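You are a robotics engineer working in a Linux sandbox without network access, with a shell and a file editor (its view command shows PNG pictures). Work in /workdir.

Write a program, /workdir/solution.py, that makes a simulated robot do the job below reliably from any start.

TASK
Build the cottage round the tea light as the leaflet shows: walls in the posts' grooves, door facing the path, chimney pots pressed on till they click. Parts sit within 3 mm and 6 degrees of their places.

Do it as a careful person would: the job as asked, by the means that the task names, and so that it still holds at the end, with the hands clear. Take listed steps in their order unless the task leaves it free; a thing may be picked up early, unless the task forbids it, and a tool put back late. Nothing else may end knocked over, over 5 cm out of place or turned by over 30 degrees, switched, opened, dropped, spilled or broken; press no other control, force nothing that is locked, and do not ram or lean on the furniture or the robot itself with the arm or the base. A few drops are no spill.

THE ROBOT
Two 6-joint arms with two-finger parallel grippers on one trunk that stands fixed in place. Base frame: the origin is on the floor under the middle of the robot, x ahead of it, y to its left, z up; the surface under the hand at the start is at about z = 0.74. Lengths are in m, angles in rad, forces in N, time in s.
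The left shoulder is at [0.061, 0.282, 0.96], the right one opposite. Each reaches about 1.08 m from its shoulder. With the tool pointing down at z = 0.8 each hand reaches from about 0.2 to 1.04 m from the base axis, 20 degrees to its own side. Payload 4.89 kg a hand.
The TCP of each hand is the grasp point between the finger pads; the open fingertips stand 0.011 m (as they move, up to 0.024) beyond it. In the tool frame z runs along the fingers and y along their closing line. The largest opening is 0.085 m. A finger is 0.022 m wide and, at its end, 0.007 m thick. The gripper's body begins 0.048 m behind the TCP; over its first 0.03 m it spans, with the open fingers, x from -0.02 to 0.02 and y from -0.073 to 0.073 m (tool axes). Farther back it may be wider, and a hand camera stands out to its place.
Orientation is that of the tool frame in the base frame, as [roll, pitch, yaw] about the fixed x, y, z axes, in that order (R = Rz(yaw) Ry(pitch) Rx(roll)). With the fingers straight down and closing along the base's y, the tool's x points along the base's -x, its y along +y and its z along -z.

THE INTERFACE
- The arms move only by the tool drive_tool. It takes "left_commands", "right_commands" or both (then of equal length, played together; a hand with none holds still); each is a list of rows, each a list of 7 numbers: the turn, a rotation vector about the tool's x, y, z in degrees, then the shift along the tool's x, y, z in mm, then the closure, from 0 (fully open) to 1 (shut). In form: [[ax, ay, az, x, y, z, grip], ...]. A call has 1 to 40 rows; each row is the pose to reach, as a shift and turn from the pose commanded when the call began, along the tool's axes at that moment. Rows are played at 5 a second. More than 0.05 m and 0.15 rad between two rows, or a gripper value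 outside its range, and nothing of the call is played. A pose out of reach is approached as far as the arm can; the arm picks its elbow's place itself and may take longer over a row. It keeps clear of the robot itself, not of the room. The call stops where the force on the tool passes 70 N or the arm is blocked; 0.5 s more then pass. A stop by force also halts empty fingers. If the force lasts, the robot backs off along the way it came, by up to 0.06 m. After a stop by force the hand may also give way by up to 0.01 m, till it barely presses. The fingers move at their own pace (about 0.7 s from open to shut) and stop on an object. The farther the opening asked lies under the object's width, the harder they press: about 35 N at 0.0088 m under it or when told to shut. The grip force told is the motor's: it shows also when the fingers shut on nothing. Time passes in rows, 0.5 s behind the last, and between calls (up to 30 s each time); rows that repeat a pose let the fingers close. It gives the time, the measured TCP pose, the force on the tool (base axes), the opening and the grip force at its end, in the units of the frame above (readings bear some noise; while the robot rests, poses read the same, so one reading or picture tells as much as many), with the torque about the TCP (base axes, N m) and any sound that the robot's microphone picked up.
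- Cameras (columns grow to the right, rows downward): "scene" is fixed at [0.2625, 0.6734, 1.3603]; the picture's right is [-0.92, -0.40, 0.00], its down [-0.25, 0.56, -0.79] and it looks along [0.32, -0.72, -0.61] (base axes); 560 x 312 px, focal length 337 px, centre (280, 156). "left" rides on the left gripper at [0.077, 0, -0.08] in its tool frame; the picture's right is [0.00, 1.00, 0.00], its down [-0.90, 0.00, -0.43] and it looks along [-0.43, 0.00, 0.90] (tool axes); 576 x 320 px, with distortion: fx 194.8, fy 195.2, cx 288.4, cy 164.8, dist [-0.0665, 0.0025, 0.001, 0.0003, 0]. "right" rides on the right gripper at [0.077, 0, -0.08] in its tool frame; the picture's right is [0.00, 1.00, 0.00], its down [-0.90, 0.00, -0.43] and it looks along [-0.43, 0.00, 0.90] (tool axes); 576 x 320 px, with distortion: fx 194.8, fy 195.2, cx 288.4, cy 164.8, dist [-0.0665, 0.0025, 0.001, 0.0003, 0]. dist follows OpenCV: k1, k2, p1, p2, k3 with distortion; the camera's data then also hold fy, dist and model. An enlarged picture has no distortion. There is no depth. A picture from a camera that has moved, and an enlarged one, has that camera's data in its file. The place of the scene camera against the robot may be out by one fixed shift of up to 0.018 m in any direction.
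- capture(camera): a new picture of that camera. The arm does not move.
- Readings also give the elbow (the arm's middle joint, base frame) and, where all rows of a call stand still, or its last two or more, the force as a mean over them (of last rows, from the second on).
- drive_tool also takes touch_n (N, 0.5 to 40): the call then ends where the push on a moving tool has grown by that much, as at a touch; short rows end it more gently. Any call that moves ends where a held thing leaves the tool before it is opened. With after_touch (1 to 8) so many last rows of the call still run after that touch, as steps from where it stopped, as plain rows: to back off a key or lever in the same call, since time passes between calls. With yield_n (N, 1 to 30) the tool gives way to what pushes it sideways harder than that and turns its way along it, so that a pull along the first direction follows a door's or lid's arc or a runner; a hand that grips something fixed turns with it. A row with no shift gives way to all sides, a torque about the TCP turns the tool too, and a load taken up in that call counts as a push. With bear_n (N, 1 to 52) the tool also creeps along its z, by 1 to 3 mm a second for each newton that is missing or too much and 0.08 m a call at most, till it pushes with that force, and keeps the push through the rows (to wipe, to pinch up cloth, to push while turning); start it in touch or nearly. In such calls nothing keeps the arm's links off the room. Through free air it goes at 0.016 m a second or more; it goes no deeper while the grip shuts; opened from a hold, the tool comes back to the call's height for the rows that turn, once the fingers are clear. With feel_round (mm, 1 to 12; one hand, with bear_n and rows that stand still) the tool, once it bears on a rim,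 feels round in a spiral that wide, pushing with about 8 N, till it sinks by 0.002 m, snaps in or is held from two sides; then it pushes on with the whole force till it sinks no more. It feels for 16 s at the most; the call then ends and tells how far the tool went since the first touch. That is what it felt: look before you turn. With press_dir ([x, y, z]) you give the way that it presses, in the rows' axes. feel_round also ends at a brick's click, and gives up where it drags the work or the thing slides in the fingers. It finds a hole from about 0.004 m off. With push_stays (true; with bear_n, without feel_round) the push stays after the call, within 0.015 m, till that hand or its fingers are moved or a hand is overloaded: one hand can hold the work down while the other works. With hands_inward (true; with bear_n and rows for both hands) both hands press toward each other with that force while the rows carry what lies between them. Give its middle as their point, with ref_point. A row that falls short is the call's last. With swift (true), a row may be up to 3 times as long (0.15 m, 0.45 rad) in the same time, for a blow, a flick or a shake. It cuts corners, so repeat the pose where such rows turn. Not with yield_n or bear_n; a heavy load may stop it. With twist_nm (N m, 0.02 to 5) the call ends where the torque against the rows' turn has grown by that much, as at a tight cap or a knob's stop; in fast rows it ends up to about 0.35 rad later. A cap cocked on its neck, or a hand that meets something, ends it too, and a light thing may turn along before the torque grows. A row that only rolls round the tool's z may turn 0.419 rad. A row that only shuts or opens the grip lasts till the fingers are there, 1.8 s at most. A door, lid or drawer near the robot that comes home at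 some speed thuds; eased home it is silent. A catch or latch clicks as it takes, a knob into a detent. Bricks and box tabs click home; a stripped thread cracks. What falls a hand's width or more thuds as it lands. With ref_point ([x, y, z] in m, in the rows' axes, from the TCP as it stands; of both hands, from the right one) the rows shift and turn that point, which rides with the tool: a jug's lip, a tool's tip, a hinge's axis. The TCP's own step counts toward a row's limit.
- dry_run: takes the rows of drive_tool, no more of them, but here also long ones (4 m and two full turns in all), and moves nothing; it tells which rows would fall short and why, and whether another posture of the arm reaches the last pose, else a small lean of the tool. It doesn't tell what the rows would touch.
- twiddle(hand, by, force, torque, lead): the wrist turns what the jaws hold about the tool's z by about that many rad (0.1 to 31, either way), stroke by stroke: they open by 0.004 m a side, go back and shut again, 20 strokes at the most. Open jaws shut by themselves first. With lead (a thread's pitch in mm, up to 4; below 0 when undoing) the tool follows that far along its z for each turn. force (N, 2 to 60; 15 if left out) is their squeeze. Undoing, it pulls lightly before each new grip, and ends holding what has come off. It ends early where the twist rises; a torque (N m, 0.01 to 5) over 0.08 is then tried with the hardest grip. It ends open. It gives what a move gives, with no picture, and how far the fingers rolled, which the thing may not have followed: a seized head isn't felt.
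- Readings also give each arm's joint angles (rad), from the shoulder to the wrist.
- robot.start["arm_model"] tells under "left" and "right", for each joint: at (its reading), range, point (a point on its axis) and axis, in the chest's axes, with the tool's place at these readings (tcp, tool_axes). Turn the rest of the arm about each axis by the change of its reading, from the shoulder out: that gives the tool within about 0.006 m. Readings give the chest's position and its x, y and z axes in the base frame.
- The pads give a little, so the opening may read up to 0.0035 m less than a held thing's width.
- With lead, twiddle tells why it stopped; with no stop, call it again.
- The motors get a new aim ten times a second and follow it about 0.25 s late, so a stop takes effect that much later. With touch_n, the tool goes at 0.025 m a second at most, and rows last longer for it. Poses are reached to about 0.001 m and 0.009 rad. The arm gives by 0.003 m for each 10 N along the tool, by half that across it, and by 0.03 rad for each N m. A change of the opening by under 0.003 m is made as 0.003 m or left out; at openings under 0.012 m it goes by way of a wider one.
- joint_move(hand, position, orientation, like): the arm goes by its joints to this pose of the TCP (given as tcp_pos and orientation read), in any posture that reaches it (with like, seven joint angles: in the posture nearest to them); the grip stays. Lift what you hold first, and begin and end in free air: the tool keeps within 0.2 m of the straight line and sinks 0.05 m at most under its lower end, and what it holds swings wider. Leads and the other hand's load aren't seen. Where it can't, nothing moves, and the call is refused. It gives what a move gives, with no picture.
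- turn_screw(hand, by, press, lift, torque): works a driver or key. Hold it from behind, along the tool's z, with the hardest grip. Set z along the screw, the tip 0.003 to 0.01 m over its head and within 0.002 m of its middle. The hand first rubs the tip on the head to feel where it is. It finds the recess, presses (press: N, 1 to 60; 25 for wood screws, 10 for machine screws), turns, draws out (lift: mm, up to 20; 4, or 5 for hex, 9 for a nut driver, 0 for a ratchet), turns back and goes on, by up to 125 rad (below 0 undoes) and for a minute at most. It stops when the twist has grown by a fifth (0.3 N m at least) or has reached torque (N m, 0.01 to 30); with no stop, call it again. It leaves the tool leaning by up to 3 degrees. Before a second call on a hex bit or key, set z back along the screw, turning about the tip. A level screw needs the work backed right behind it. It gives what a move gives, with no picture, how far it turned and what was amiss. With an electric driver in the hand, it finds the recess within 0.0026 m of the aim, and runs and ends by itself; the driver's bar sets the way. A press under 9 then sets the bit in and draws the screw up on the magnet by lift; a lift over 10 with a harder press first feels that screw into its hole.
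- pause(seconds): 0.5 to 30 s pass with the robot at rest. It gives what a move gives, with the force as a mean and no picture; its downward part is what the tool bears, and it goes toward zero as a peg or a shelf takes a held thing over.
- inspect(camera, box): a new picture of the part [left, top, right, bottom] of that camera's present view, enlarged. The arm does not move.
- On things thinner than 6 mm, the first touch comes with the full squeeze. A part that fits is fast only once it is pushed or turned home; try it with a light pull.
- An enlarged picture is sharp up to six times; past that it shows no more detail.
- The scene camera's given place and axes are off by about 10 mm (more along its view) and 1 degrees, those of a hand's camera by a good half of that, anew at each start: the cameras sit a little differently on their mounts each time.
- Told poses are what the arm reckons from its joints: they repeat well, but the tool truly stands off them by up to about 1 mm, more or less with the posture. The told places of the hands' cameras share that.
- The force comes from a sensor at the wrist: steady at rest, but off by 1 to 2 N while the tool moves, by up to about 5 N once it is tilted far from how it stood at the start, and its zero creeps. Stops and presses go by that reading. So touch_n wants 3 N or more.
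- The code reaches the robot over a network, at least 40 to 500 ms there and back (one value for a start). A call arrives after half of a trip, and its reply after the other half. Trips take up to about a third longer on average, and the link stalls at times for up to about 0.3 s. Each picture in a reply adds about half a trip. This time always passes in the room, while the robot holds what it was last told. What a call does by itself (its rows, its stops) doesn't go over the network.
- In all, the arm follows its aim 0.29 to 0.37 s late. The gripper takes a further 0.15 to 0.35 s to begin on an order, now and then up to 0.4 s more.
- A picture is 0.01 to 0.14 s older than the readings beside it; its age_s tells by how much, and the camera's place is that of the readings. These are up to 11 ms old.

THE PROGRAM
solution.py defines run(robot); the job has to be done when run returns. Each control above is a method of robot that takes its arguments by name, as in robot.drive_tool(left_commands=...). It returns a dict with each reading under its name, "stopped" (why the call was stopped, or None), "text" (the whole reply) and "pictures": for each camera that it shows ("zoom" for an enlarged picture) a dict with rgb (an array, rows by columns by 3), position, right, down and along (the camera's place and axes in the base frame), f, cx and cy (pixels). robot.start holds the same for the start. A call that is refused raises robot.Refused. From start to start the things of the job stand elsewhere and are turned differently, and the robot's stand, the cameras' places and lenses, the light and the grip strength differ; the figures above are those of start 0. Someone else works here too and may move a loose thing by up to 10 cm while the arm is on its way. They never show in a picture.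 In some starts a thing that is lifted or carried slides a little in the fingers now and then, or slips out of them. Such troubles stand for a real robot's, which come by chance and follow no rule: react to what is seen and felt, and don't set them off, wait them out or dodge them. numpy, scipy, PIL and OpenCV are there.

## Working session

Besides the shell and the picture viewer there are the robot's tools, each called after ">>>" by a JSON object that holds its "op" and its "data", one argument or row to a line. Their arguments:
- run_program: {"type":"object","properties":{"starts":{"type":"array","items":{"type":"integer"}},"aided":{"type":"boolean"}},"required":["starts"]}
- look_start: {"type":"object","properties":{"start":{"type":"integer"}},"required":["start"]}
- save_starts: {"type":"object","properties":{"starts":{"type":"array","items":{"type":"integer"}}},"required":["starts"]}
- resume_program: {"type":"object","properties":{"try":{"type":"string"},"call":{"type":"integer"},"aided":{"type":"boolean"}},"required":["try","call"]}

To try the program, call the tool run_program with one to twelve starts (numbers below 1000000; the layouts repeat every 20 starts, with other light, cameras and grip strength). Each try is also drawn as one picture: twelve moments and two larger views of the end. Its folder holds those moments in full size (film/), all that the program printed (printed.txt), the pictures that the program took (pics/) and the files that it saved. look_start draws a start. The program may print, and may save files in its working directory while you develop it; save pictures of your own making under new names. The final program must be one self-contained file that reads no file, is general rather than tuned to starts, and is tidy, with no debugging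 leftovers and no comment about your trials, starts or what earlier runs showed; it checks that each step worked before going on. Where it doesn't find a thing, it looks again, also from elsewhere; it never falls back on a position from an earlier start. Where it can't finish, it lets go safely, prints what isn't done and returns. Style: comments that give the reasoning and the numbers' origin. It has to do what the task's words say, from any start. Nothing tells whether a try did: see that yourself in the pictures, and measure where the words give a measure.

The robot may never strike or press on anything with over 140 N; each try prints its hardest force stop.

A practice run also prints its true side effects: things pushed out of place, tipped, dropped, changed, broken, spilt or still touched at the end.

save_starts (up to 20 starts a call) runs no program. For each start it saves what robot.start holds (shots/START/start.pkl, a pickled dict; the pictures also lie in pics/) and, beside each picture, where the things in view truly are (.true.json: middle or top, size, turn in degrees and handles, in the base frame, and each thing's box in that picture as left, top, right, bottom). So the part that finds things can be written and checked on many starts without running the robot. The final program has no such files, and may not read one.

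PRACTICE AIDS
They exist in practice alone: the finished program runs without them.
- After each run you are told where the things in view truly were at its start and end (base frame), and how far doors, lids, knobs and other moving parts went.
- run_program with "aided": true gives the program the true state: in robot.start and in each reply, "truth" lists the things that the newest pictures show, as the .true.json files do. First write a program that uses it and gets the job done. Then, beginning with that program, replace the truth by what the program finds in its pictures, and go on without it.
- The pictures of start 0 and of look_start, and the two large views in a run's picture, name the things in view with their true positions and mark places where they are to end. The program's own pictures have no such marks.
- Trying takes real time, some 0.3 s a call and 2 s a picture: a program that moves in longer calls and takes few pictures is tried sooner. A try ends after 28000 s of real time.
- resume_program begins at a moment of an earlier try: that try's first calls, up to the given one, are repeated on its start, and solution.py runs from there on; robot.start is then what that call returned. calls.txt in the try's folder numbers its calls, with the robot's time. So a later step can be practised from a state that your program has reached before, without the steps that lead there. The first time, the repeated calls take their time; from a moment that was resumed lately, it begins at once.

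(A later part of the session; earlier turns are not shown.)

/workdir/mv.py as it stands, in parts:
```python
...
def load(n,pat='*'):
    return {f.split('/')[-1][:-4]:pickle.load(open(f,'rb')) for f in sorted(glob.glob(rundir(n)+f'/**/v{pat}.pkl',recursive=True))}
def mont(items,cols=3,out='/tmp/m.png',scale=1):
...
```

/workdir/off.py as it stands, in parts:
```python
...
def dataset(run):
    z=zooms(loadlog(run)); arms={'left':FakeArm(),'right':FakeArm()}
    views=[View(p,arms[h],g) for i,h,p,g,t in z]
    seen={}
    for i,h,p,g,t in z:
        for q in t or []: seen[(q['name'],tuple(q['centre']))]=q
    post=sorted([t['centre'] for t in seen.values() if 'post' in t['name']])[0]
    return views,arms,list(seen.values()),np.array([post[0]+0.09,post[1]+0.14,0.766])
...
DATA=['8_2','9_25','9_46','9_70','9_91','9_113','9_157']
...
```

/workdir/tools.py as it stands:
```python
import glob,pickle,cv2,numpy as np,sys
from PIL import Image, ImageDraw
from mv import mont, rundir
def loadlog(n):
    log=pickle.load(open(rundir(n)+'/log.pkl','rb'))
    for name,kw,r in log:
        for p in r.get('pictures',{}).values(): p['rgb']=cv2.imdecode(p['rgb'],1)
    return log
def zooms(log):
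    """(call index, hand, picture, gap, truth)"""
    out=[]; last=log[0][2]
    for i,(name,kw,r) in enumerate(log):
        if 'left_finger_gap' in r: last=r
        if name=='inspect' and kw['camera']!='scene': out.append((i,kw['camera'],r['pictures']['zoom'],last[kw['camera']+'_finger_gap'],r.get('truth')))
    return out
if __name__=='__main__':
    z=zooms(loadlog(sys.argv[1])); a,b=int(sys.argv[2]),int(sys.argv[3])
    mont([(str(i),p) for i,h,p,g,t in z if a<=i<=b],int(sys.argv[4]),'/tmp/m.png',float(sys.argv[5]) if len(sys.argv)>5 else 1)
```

View /workdir/start0/pics/000_scene.png

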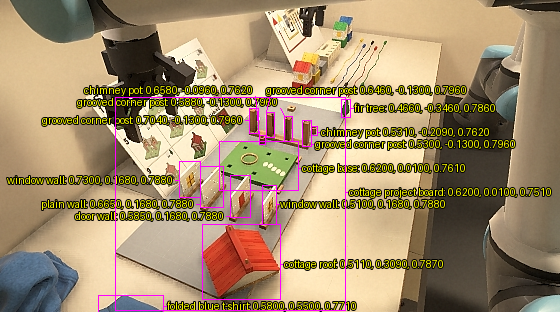

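```bash
cd /workdir && ls runs runs/009* | head -80; ls shots/0; python3 -c "
import pickle,json
s=pickle.load(open('shots/0/start.pkl','rb'))
print(s.keys())
print(json.dumps(s['arm_model'],default=str))
print(s['text'][:1500] if 'text' in s else '')
"; cat shots/0/pics/*scene*.true.json | head -c 5000
```

```text
runs:
002_start0
003_start0
004_start0
005_start0
006_start0
007_start0
008_start2
009_start113
009_start157
009_start25
009_start46
009_start70
009_start91

runs/009_start113:
calls.txt
film
film.png
log.pkl
pics
printed.txt
solution.py

runs/009_start157:
calls.txt
film
film.png
log.pkl
pics
printed.txt
solution.py

runs/009_start25:
calls.txt
film
film.png
log.pkl
pics
printed.txt
solution.py

runs/009_start46:
calls.txt
film
film.png
log.pkl
pics
printed.txt
solution.py

runs/009_start70:
calls.txt
film
film.png
log.pkl
pics
printed.txt
solution.py

runs/009_start91:
calls.txt
film
film.png
log.pkl
pics
printed.txt
solution.py
pics
start.pkl
dict_keys(['stopped', 'text', 't', 'left_tcp_pos', 'left_orientation', 'left_wrist_force', 'left_wrist_torque', 'left_finger_gap', 'left_finger_force', 'left_joint angles', 'left_elbow', 'right_tcp_pos', 'right_orientation', 'right_wrist_force', 'right_wrist_torque', 'right_finger_gap', 'right_finger_force', 'right_joint angles', 'right_elbow', 'chest position', 'chest axes', 'pictures', 'arm_model'])
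{"left": {"at": [-0.00977, 0.28013, 0.0, 1.48685, 1.76697, 1.5708, -0.0096], "range": [[-2.96706, 2.96706], [-1.65806, 1.95477], [0.0, 0.0], [0.03491, 2.86234], [-1.15192, 4.76475], [-2.96706, 2.96706], [-3.05433, 3.05433]], "point": [[0.06, 0.42, 0.0], [0.0613, 0.282, 0.0], [0.0613, 0.282, 0.0], [0.1776, 0.4141, 0.4084], [0.562, 0.4179, 0.332], [0.5633, 0.2909, 0.332], [0.6633, 0.2919, 0.232]], "axis": [[0.0, 0.0, -1.0], [-0.0098, 1.0, 0.0], [0.0, 0.0, 0.0], [-0.0098, 1.0, 0.0], [0.0098, -1.0, 0.0], [1.0, 0.0098, -0.0001], [0.0001, 0.0001, 1.0]], "slides": [false, false, false, false, false, false, false], "tcp": [0.6633, 0.2919, 0.09], "tool_axes": [[-1.0, -0.0002, 0.0001], [-0.0002, 1.0, -0.0001], [-0.0001, -0.0001, -1.0]]}, "right": {"at": [0.24574, 0.08221, 0.0, 1.60064, 1.68564, 1.57045, 0.24557], "range": [[-2.96706, 2.96706], [-1.65806, 1.95477], [0.0, 0.0], [0.03491, 2.86234], [-1.15192, 4.76475], [-2.96706, 2.96706], [-3.05433, 3.05433]], "point": [[0.06, -0.42, 0.0], [0.0264, -0.2861, 0.0], [0.0264, -0.2861, 0.0], [0.0921, -0.4047, 0.4236], [0.47, -0.3099, 0.3797], [0.4391, -0.1868, 0.3797], [0.5363, -0.1623, 0.28]], "axis": [[0.0, 0.0, 1.0], [-0.2433, 0.9699, 0.0], [0.0, 0.0, 0.0], [-0.2433, 0.9699, 0.0], [0.2433, -0.9699, 0.0], [-0.9699, -0.2433, -0.0027], [0.0026, 0.001, -1.0]], "slides": [false, false, false, false, false, false, false], "tcp": [0.5367, -0.1622, 0.138], "tool_axes": [[-1.0, -0.0003, -0.0026], [-0.0003, 1.0, 0.001], [0.0026, 0.001, -1.0]]}}
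t: 0.0
left_tcp_pos: [0.6632, 0.2918, 1.0501]
left_orientation: [-3.142, 0.0, 3.142]
left_wrist_force: [0.0, 0.0, 0.0]
left_wrist_torque: [0.0, 0.0, 0.0]
left_finger_gap: 0.0852
left_finger_force: 0.1
left_joint angles: [-0.01, 0.281, 0.0, 1.487, 1.766, 1.571, -0.009]
left_elbow: [0.178, 0.4138, 1.368]
right_tcp_pos: [0.5367, -0.1622, 1.0978]
right_orientation: [3.14, 0.001, -3.141]
right_wrist_force: [0.0, 0.0, 0.0]
right_wrist_torque: [0.0, 0.0, 0.0]
right_finger_gap: 0.0852
right_finger_force: 0.0
right_joint angles: [0.246, 0.082, 0.0, 1.6, 1.686, 1.571, 0.246]
right_elbow: [0.092, -0.4051, 1.3839]
chest position: [0.0001, -0.0, 0.96]
chest axes: [[1.0, 0.0, 0.0], [0.0, 1.0, 0.0], [0.0, 0.0, 1.0]]
{"time_s": 0.0, "things": [{"name": "battery tea light", "centre": [0.729, -0.184, 0.769], "size": [0.037, 0.037, 0.037], "yaw": -36.0, "tilt": 0, "foot_top_z": [0.751, 0.788]}, {"name": "grooved corner post", "centre": [0.53, -0.13, 0.796], "size": [0.018, 0.018, 0.086], "yaw": -90.0, "tilt": 0, "foot_top_z": [0.753, 0.839], "box": [302, 120, 311, 146]}, {"name": "grooved corner post", "centre": [0.588, -0.13, 0.796], "size": [0.018, 0.018, 0.086], "yaw": 0.0, "tilt": 0, "foot_top_z": [0.753, 0.839], "box": [284, 116, 292, 141]}, {"name": "grooved corner post", "centre": [0.646, -0.13, 0.796], "size": [0.018, 0.018, 0.086], "yaw": -180.0, "tilt": 0, "foot_top_z": [0.753, 0.839], "box": [266, 112, 274, 137]}, {"name": "grooved corner post", "centre": [0.704, -0.13, 0.796], "size": [0.018, 0.018, 0.086], "yaw": -90.0, "tilt": 0, "foot_top_z": [0.753, 0.839], "box": [249, 108, 258, 133]}, {"name": "plain wall", "centre": [0.665, 0.168, 0.788], "size": [0.082, 0.004, 0.074], "yaw": -90.0, "tilt": 0, "foot_top_z": [0.751, 0.825], "box": [200, 166, 223, 207]}, {"name": "window wall",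 "centre": [0.51, 0.168, 0.788], "size": [0.066, 0.004, 0.074], "yaw": -90.0, "tilt": 0, "foot_top_z": [0.751, 0.825], "box": [262, 185, 276, 224]}, {"name": "window wall", "centre": [0.73, 0.168, 0.788], "size": [0.066, 0.004, 0.074], "yaw": -90.0, "tilt": 0, "foot_top_z": [0.751, 0.825], "box": [179, 161, 200, 197]}, {"name": "door wall", "centre": [0.585, 0.168, 0.788], "size": [0.082, 0.004, 0.074], "yaw": -90.0, "tilt": 0, "foot_top_z": [0.751, 0.825], "box": [230, 175, 250, 217]}, {"name": "cottage roof", "centre": [0.511, 0.309, 0.787], "size": [0.13, 0.114, 0.073], "yaw": 50.0, "tilt": 0, "foot_top_z": [0.751, 0.824], "box": [202, 224, 280, 299]}, {"name": "fir tree", "centre": [0.466, -0.346, 0.786], "size": [0.028, 0.028, 0.07], "yaw": 101.0, "tilt": 0, "foot_top_z": [0.751, 0.821], "box": [341, 99, 350, 117]}, {"name": "chimney pot", "centre": [0.531, -0.209, 0.762], "size": [0.018, 0.018, 0.022], "yaw": 57.0, "tilt": 0, "foot_top_z": [0.751, 0.773], "box": [311, 126, 317, 135]}, {"name": "chimney pot", "centre": [0.658, -0.096, 0.762], "size": [0.018, 0.018, 0.022], "yaw": 163.0, "tilt": 0, "foot_top_z": [0.751, 0.773], "box": [259, 135, 265, 144]}, {"name": "folded blue t-shirt", "centre": [0.58, 0.55, 0.771], "size": [0.189, 0.229, 0.021], "yaw": -89.0, "tilt": 0, "foot_top_z": [0.761, 0.782], "box": [98, 295, 163, 312]}, {"name": "cottage base", "centre": [0.62, 0.01, 0.761], "size": [0.144, 0.184, 0.021], "yaw": -90.0, "tilt": 0, "foot_top_z": [0.751, 0.772], "box": [219, 141, 298, 190]}, {"name": "cottage project board", "centre": [0.62, 0.01, 0.751], "size": [0.76, 0.31, 0.023], "yaw": -90.0, "tilt": 0, "foot_top_z": [0.74, 0.763], "box": [115, 97, 345, 310]}]}
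```

```bash
cd /workdir && cat mv.py && cat > t4.py <<'EOF'
from off import *
ims=[]
for run in DATA[:6]:
    z=zooms(loadlog(run))
    ims+=[(run+' '+str(k),z[k][2]) for k in (0,5,6)]
mont(ims,3,'/tmp/m.png',1)
EOF
python3 t4.py
```

```text
import sys,glob,pickle
from PIL import Image, ImageDraw
def rundir(n):
    a=str(n).split('_')
    return sorted(glob.glob(f'/workdir/runs/{int(a[0]):03d}_'+(f'start{a[1]}' if len(a)>1 else '*')))[0]
def load(n,pat='*'):
    return {f.split('/')[-1][:-4]:pickle.load(open(f,'rb')) for f in sorted(glob.glob(rundir(n)+f'/**/v{pat}.pkl',recursive=True))}
def mont(items,cols=3,out='/tmp/m.png',scale=1):
    ims=[(k,Image.fromarray(v['rgb'] if isinstance(v,dict) else v)) for k,v in items]
    w=int(max(i.width for _,i in ims)*scale); h=int(max(i.height for _,i in ims)*scale)
    W=Image.new('RGB',(w*cols,h*((len(ims)+cols-1)//cols)))
    for s,(f,i) in enumerate(ims):
        if scale!=1: i=i.resize((int(i.width*scale),int(i.height*scale)),Image.LANCZOS)
        ImageDraw.Draw(i).text((2,2),f,fill=(255,0,255))
        W.paste(i,((s%cols)*w,(s//cols)*h))
    W.save(out)
if __name__=='__main__':
    d={}
    for p in sys.argv[2].split(','): d.update(load(sys.argv[1],p))
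    mont(sorted(d.items()),int(sys.argv[3]) if len(sys.argv)>3 else 3,sys.argv[4] if len(sys.argv)>4 else '/tmp/m.png',float(sys.argv[5]) if len(sys.argv)>5 else 1)
```

View /tmp/m.png

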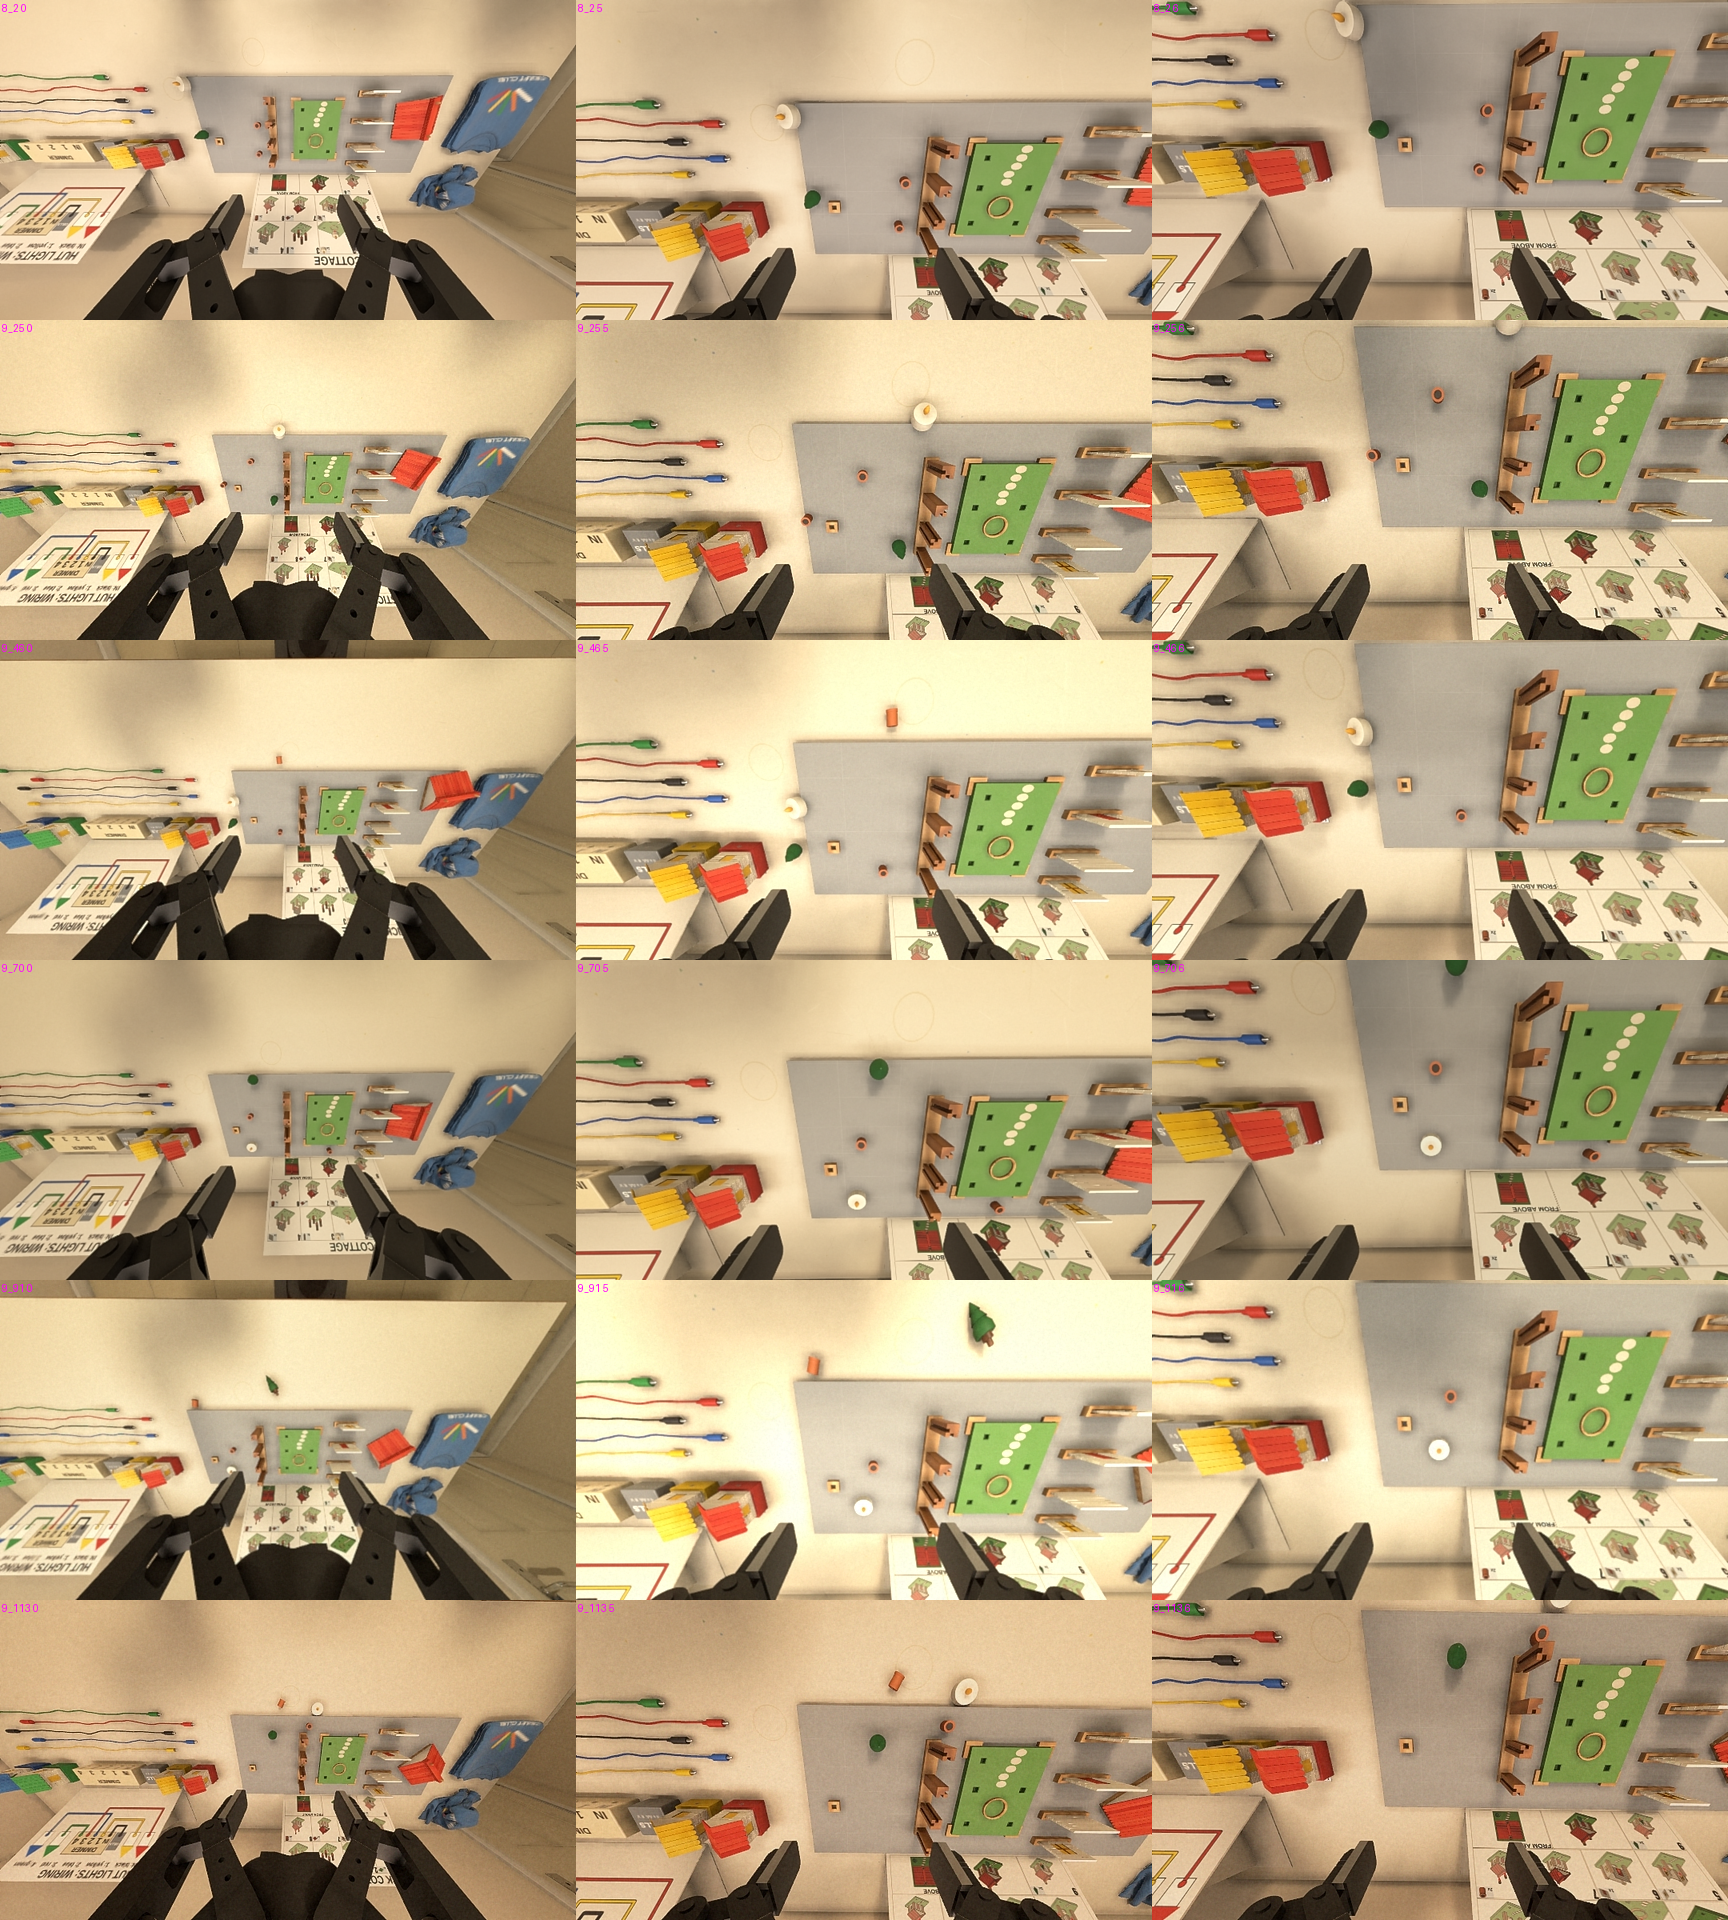

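```bash
cd /workdir && cat > t4.py <<'EOF'
import json,glob,numpy as np,collections
from off import *
rel=collections.defaultdict(list)
for s in range(20):
    th={}
    for f in glob.glob(f'shots/{s}/pics/*.true.json'):
        for t in json.load(open(f))['things']: th[(t['name'],tuple(t['centre']))]=t
    post=sorted([t['centre'] for t in th.values() if 'post' in t['name']])[0]
    B=np.array([post[0]+0.09,post[1]+0.14,0.766])
    line=f'{s:2d} B{B[:2].round(2)} '
    for (n,c),t in sorted(th.items()):
        d=((np.array(c)-B)*1000).round().astype(int)
        if any(w in n for w in('pot','tree','tea','roof')): line+=f"{n.split()[-1][:4]}({d[0]},{d[1]},{d[2]}{',t'+str(t['tilt']) if t['tilt'] else ''}) "
        elif not any(w in n for w in('post','wall')): rel[n].append((*d,*(np.array(t['size'])*1000).round(),t['yaw'],(t['foot_top_z'][1]-0.766)*1000))
    print(line)
for run in DATA:
    views,arms,truth,B=dataset(run)
    for t in truth:
        n=t['name']
        if not any(w in n for w in('post','wall','pot','tree','tea','roof')): rel[n].append((*((np.array(t['centre'])-B)*1000).round(),*(np.array(t['size'])*1000).round(),t['yaw'],(t['foot_top_z'][1]-0.766)*1000))
for n,v in rel.items():
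    v=np.array(v); print(n,len(v),v.min(0),v.max(0))
ims=[]
for run in DATA:
    z=zooms(loadlog(run))
    for k in range(7,len(z)-10):
        p=z[k][2]['rgb']; ims.append((run+' '+str(k),p[:,128:448]))
mont(ims,8,'/tmp/m.png',0.7)
EOF
python3 t4.py
```

```text
 0 B[0.62 0.01] ligh(109,-194,3) pot(-89,-219,-4) pot(38,-106,-4) roof(-109,299,21) tree(-154,-356,20) 
 1 B[ 0.62 -0.09] ligh(61,-235,3) pot(-202,-137,-15) pot(-107,-213,-4) roof(-109,306,21) tree(-135,-272,20) 
 2 B[ 0.62 -0.04] ligh(-135,-394,-2,t27) pot(-23,-188,-4) pot(73,-193,-4) roof(-41,310,21) tree(4,-362,20) 
 3 B[0.62 0.01] ligh(-99,-209,3) pot(-183,-263,-15) pot(43,-242,-4) roof(-136,292,21) tree(-124,-368,20) 
 4 B[ 0.62 -0.04] ligh(149,-276,3) pot(-133,-226,-4) pot(56,-183,-4) roof(74,336,21) tree(70,-322,20) 
 5 B[0.72 0.01] ligh(-168,-162,-1,t30) pot(-72,-262,-4) pot(13,-373,-4) roof(-41,304,21) tree(68,-189,20) 
 6 B[0.77 0.06] ligh(-49,-393,-1,t30) pot(-188,-218,-17,t90) pot(83,-225,-4) roof(-83,344,21) tree(35,-403,9) 
 7 B[ 0.82 -0.04] ligh(-81,-196,3) pot(-170,-235,-15) pot(-150,-274,-4) roof(-42,329,21) tree(-78,-270,20) 
 8 B[0.72 0.06] ligh(-104,-222,3) pot(-201,-200,-15) pot(-82,-395,-15) roof(42,307,21) tree(108,-208,20) 
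 9 B[ 0.72 -0.09] ligh(104,-301,3) pot(-180,-154,-17,t90) pot(-35,-334,-4) roof(-69,328,21) tree(-145,-94,20) 
10 B[0.72 0.01] ligh(99,-276,3) pot(-23,-265,-4) pot(121,21,-4) roof(-7,280,21) tree(-141,-237,20) 
11 B[ 0.77 -0.09] ligh(74,-265,3) pot(-177,-344,-17,t90) pot(-13,-246,-4) roof(-11,333,21) tree(-230,-89,-15,t107) 
12 B[0.67 0.01] ligh(122,-279,3) pot(-51,-245,-4) pot(29,-401,-17,t90) roof(52,306,21) tree(-129,-199,20) 
13 B[0.72 0.06] ligh(-176,-99,-8) pot(-190,-213,-17,t90) pot(-125,-122,-4) roof(12,310,21) tree(-97,-241,20) 
14 B[ 0.67 -0.09] ligh(-124,-393,-1,t31) pot(-200,-287,-15) pot(-68,-410,-15) roof(-77,328,21) tree(-21,-242,20) 
15 B[ 0.67 -0.04] ligh(-170,-331,-2,t27) pot(-17,-237,-4) pot(94,-261,-4) roof(-24,297,21) tree(125,-307,20) 
16 B[ 0.72 -0.04] ligh(107,-306,3) pot(-164,-80,-15) pot(-116,-409,-15) roof(-103,323,21) tree(-83,-256,20) 
17 B[0.62 0.06] ligh(-14,-393,-1,t31) pot(-63,-400,-15) pot(-12,-258,-4) roof(-115,301,21) tree(-140,-446,-15,t107) 
18 B[0.67 0.06] ligh(-31,-353,3) pot(-200,-108,-15) pot(119,15,-4) roof(50,329,21) tree(-29,-250,20) 
19 B[ 0.62 -0.09] ligh(56,-189,3) pot(-126,-352,-4) pot(152,-282,-4) roof(-85,314,21) tree(-124,-221,20) Traceback (most recent call last):
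  File "/workdir/t4.py", line 20, in <module>
    if not any(w in n for w in('post','wall','pot','tree','tea','roof')): rel[n].append((*((np.array(t['centre'])-B)*1000).round(),*(np.array(t['size'])*1000).round(),t['yaw'],(t['foot_top_z'][1]-0.766)*1000))
                                                                                                                                              ~^^^^^^^^
KeyError: 'size'
```

View /tmp/m.png

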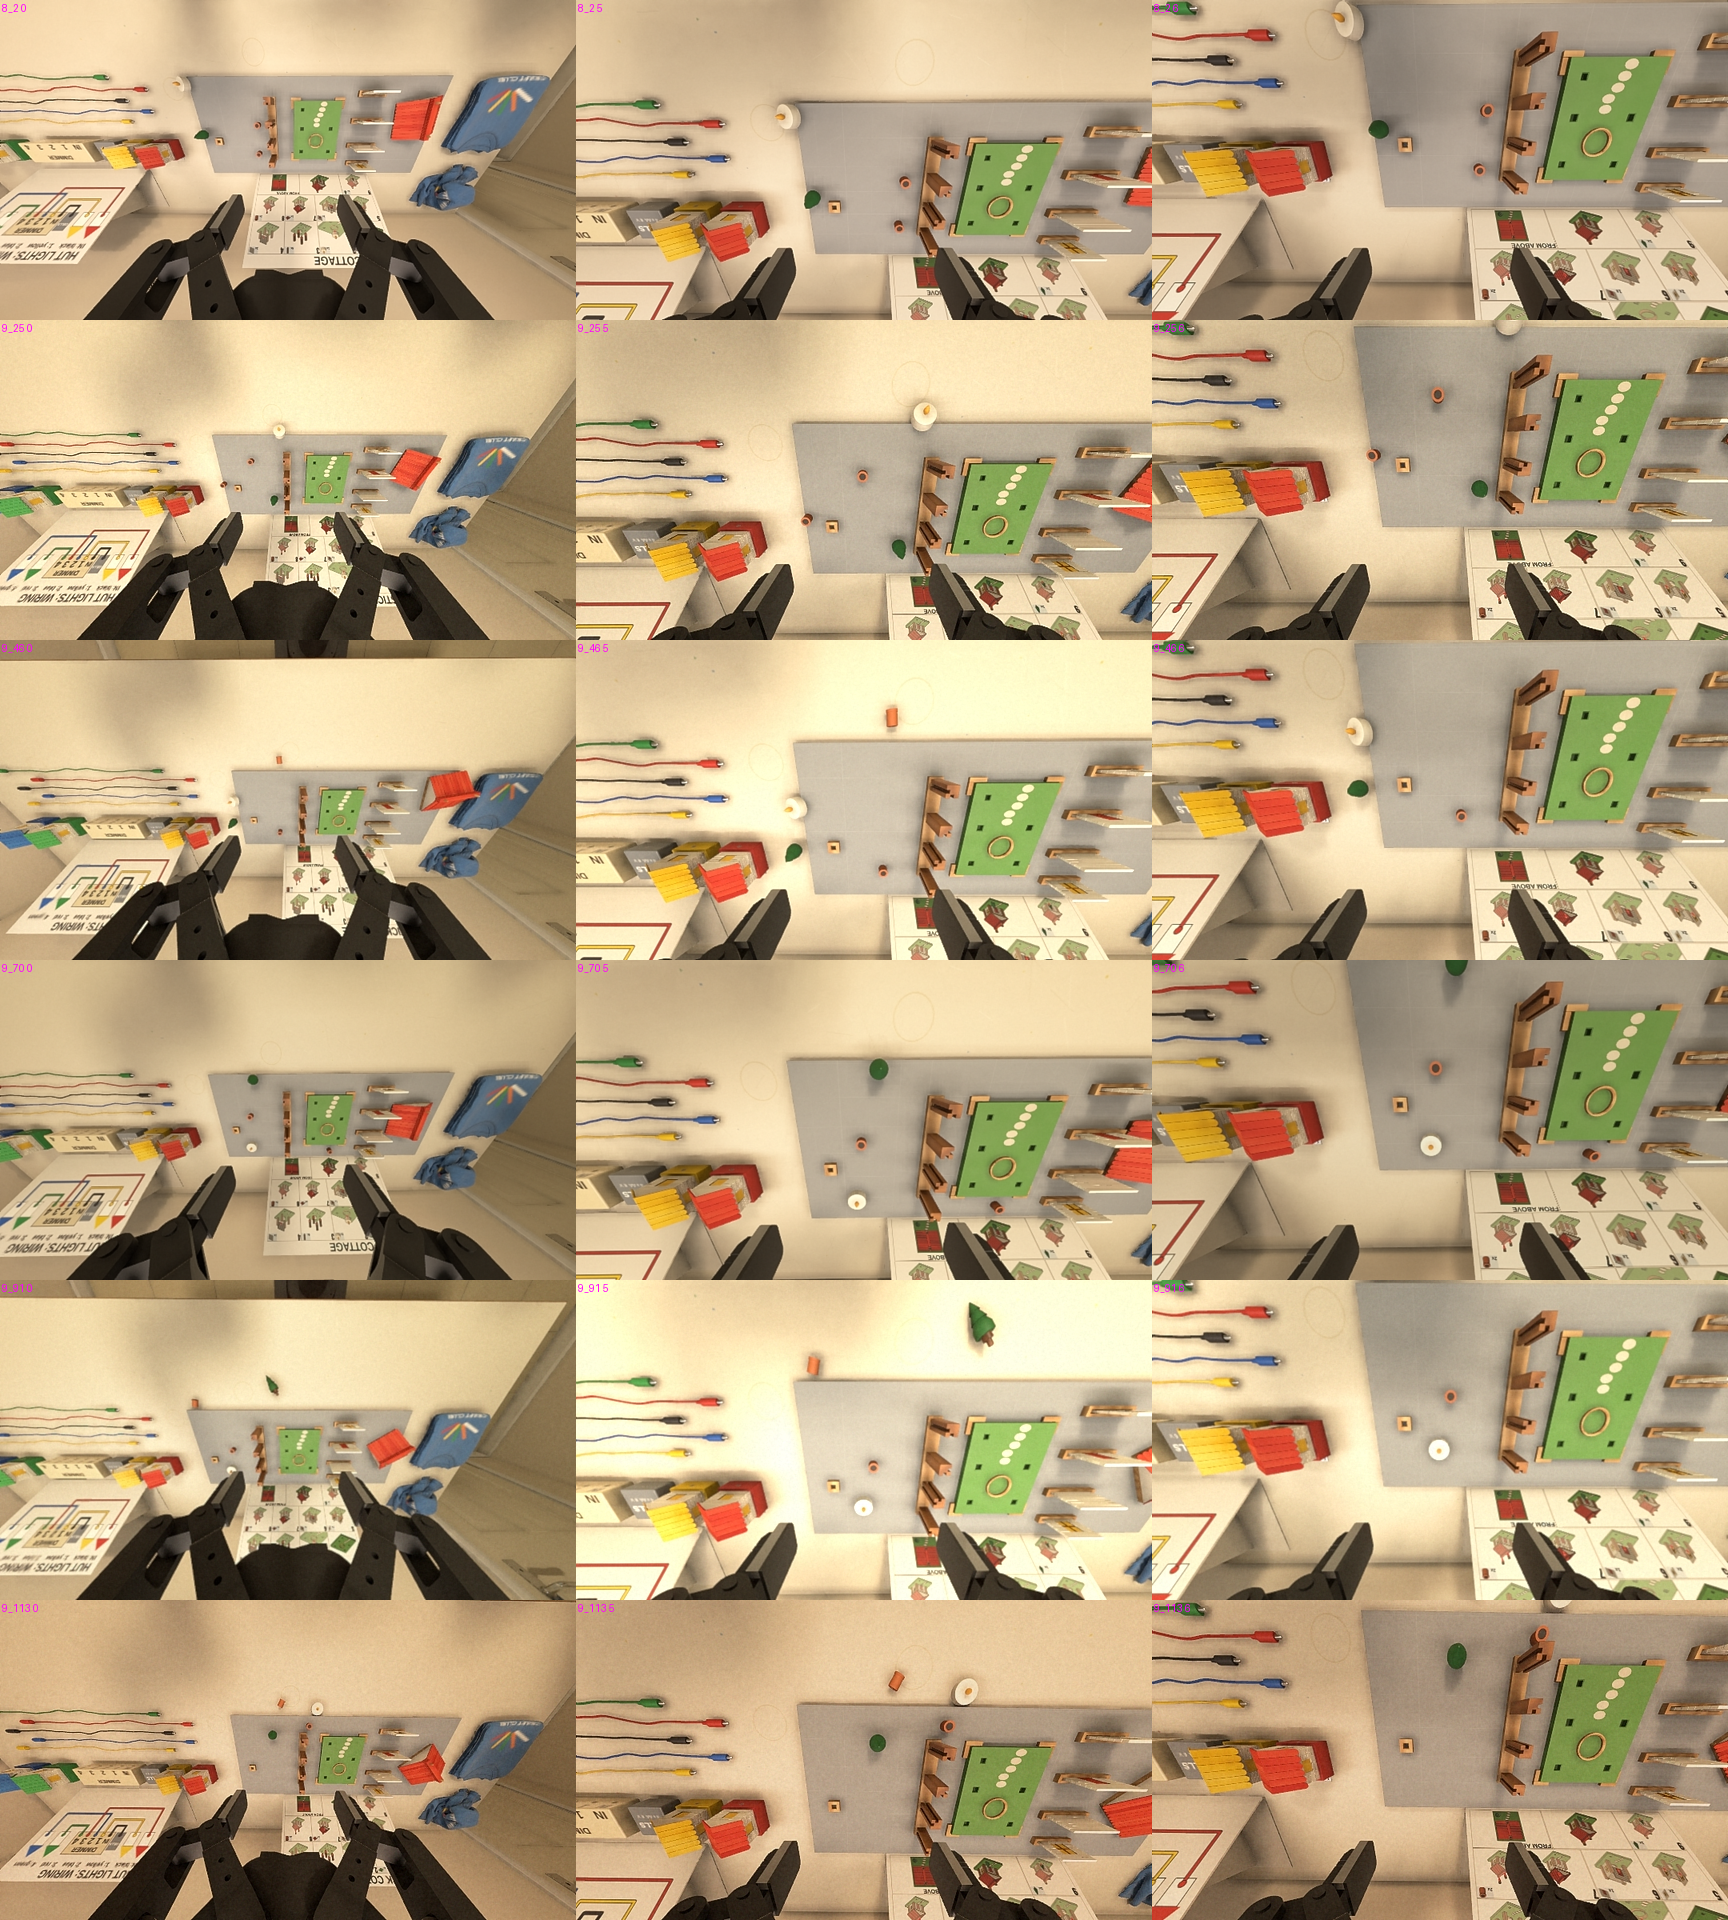

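```bash
cd /workdir && sed -i "s/if not any(w in n for w in('post','wall','pot','tree','tea','roof')): rel/if 'size' in t and not any(w in n for w in('post','wall','pot','tree','tea','roof')): rel/; s/    print(line)/    pass/" t4.py && python3 t4.py | cut -c1-200
```

```text
cottage base 23 [  0.  -0.  -5. 144. 184.  21. -90.   6.] [  0.  -0.  -5. 144. 184.  21. -90.   6.]
cottage project board 16 [  0.  -0. -15. 760. 310.  23. -90.  -3.] [  0.  -0. -15. 760. 310.  23. -90.  -3.]
folded blue t-shirt 26 [-40. 540. -16. 189. 229.  21. -91.  -4.] [-30. 544.   5. 189. 229.  21. -89.  16.]
blue plug 15 [ -64. -539.  -19.   14.   14.   46.   -1.  -11.] [ -64. -538.  -19.   14.   14.   46.   -1.  -11.]
red plug 19 [-124. -529.  -19.   14.   14.   46.   -1.  -11.] [-124. -528.  -19.   14.   14.   46.   -1.  -11.]
black plug 8 [ -94. -604.  -19.   14.   14.   46.   -1.  -11.] [ -94. -604.  -19.   14.   14.   46.   -1.  -11.]
cottage leaflet 7 [251.  -0. 107. 420. 193. 265. -90. 239.] [251.  -0. 107. 420. 193. 265. -90. 239.]
green plug 6 [-154. -629.  -19.   14.   14.   46.   -1.  -11.] [-154. -629.  -19.   14.   14.   46.   -1.  -11.]
yellow plug 4 [ -34. -619.  -19.   14.   14.   46.   -1.  -11.] [ -34. -619.  -19.   14.   14.   46.   -1.  -11.]
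```

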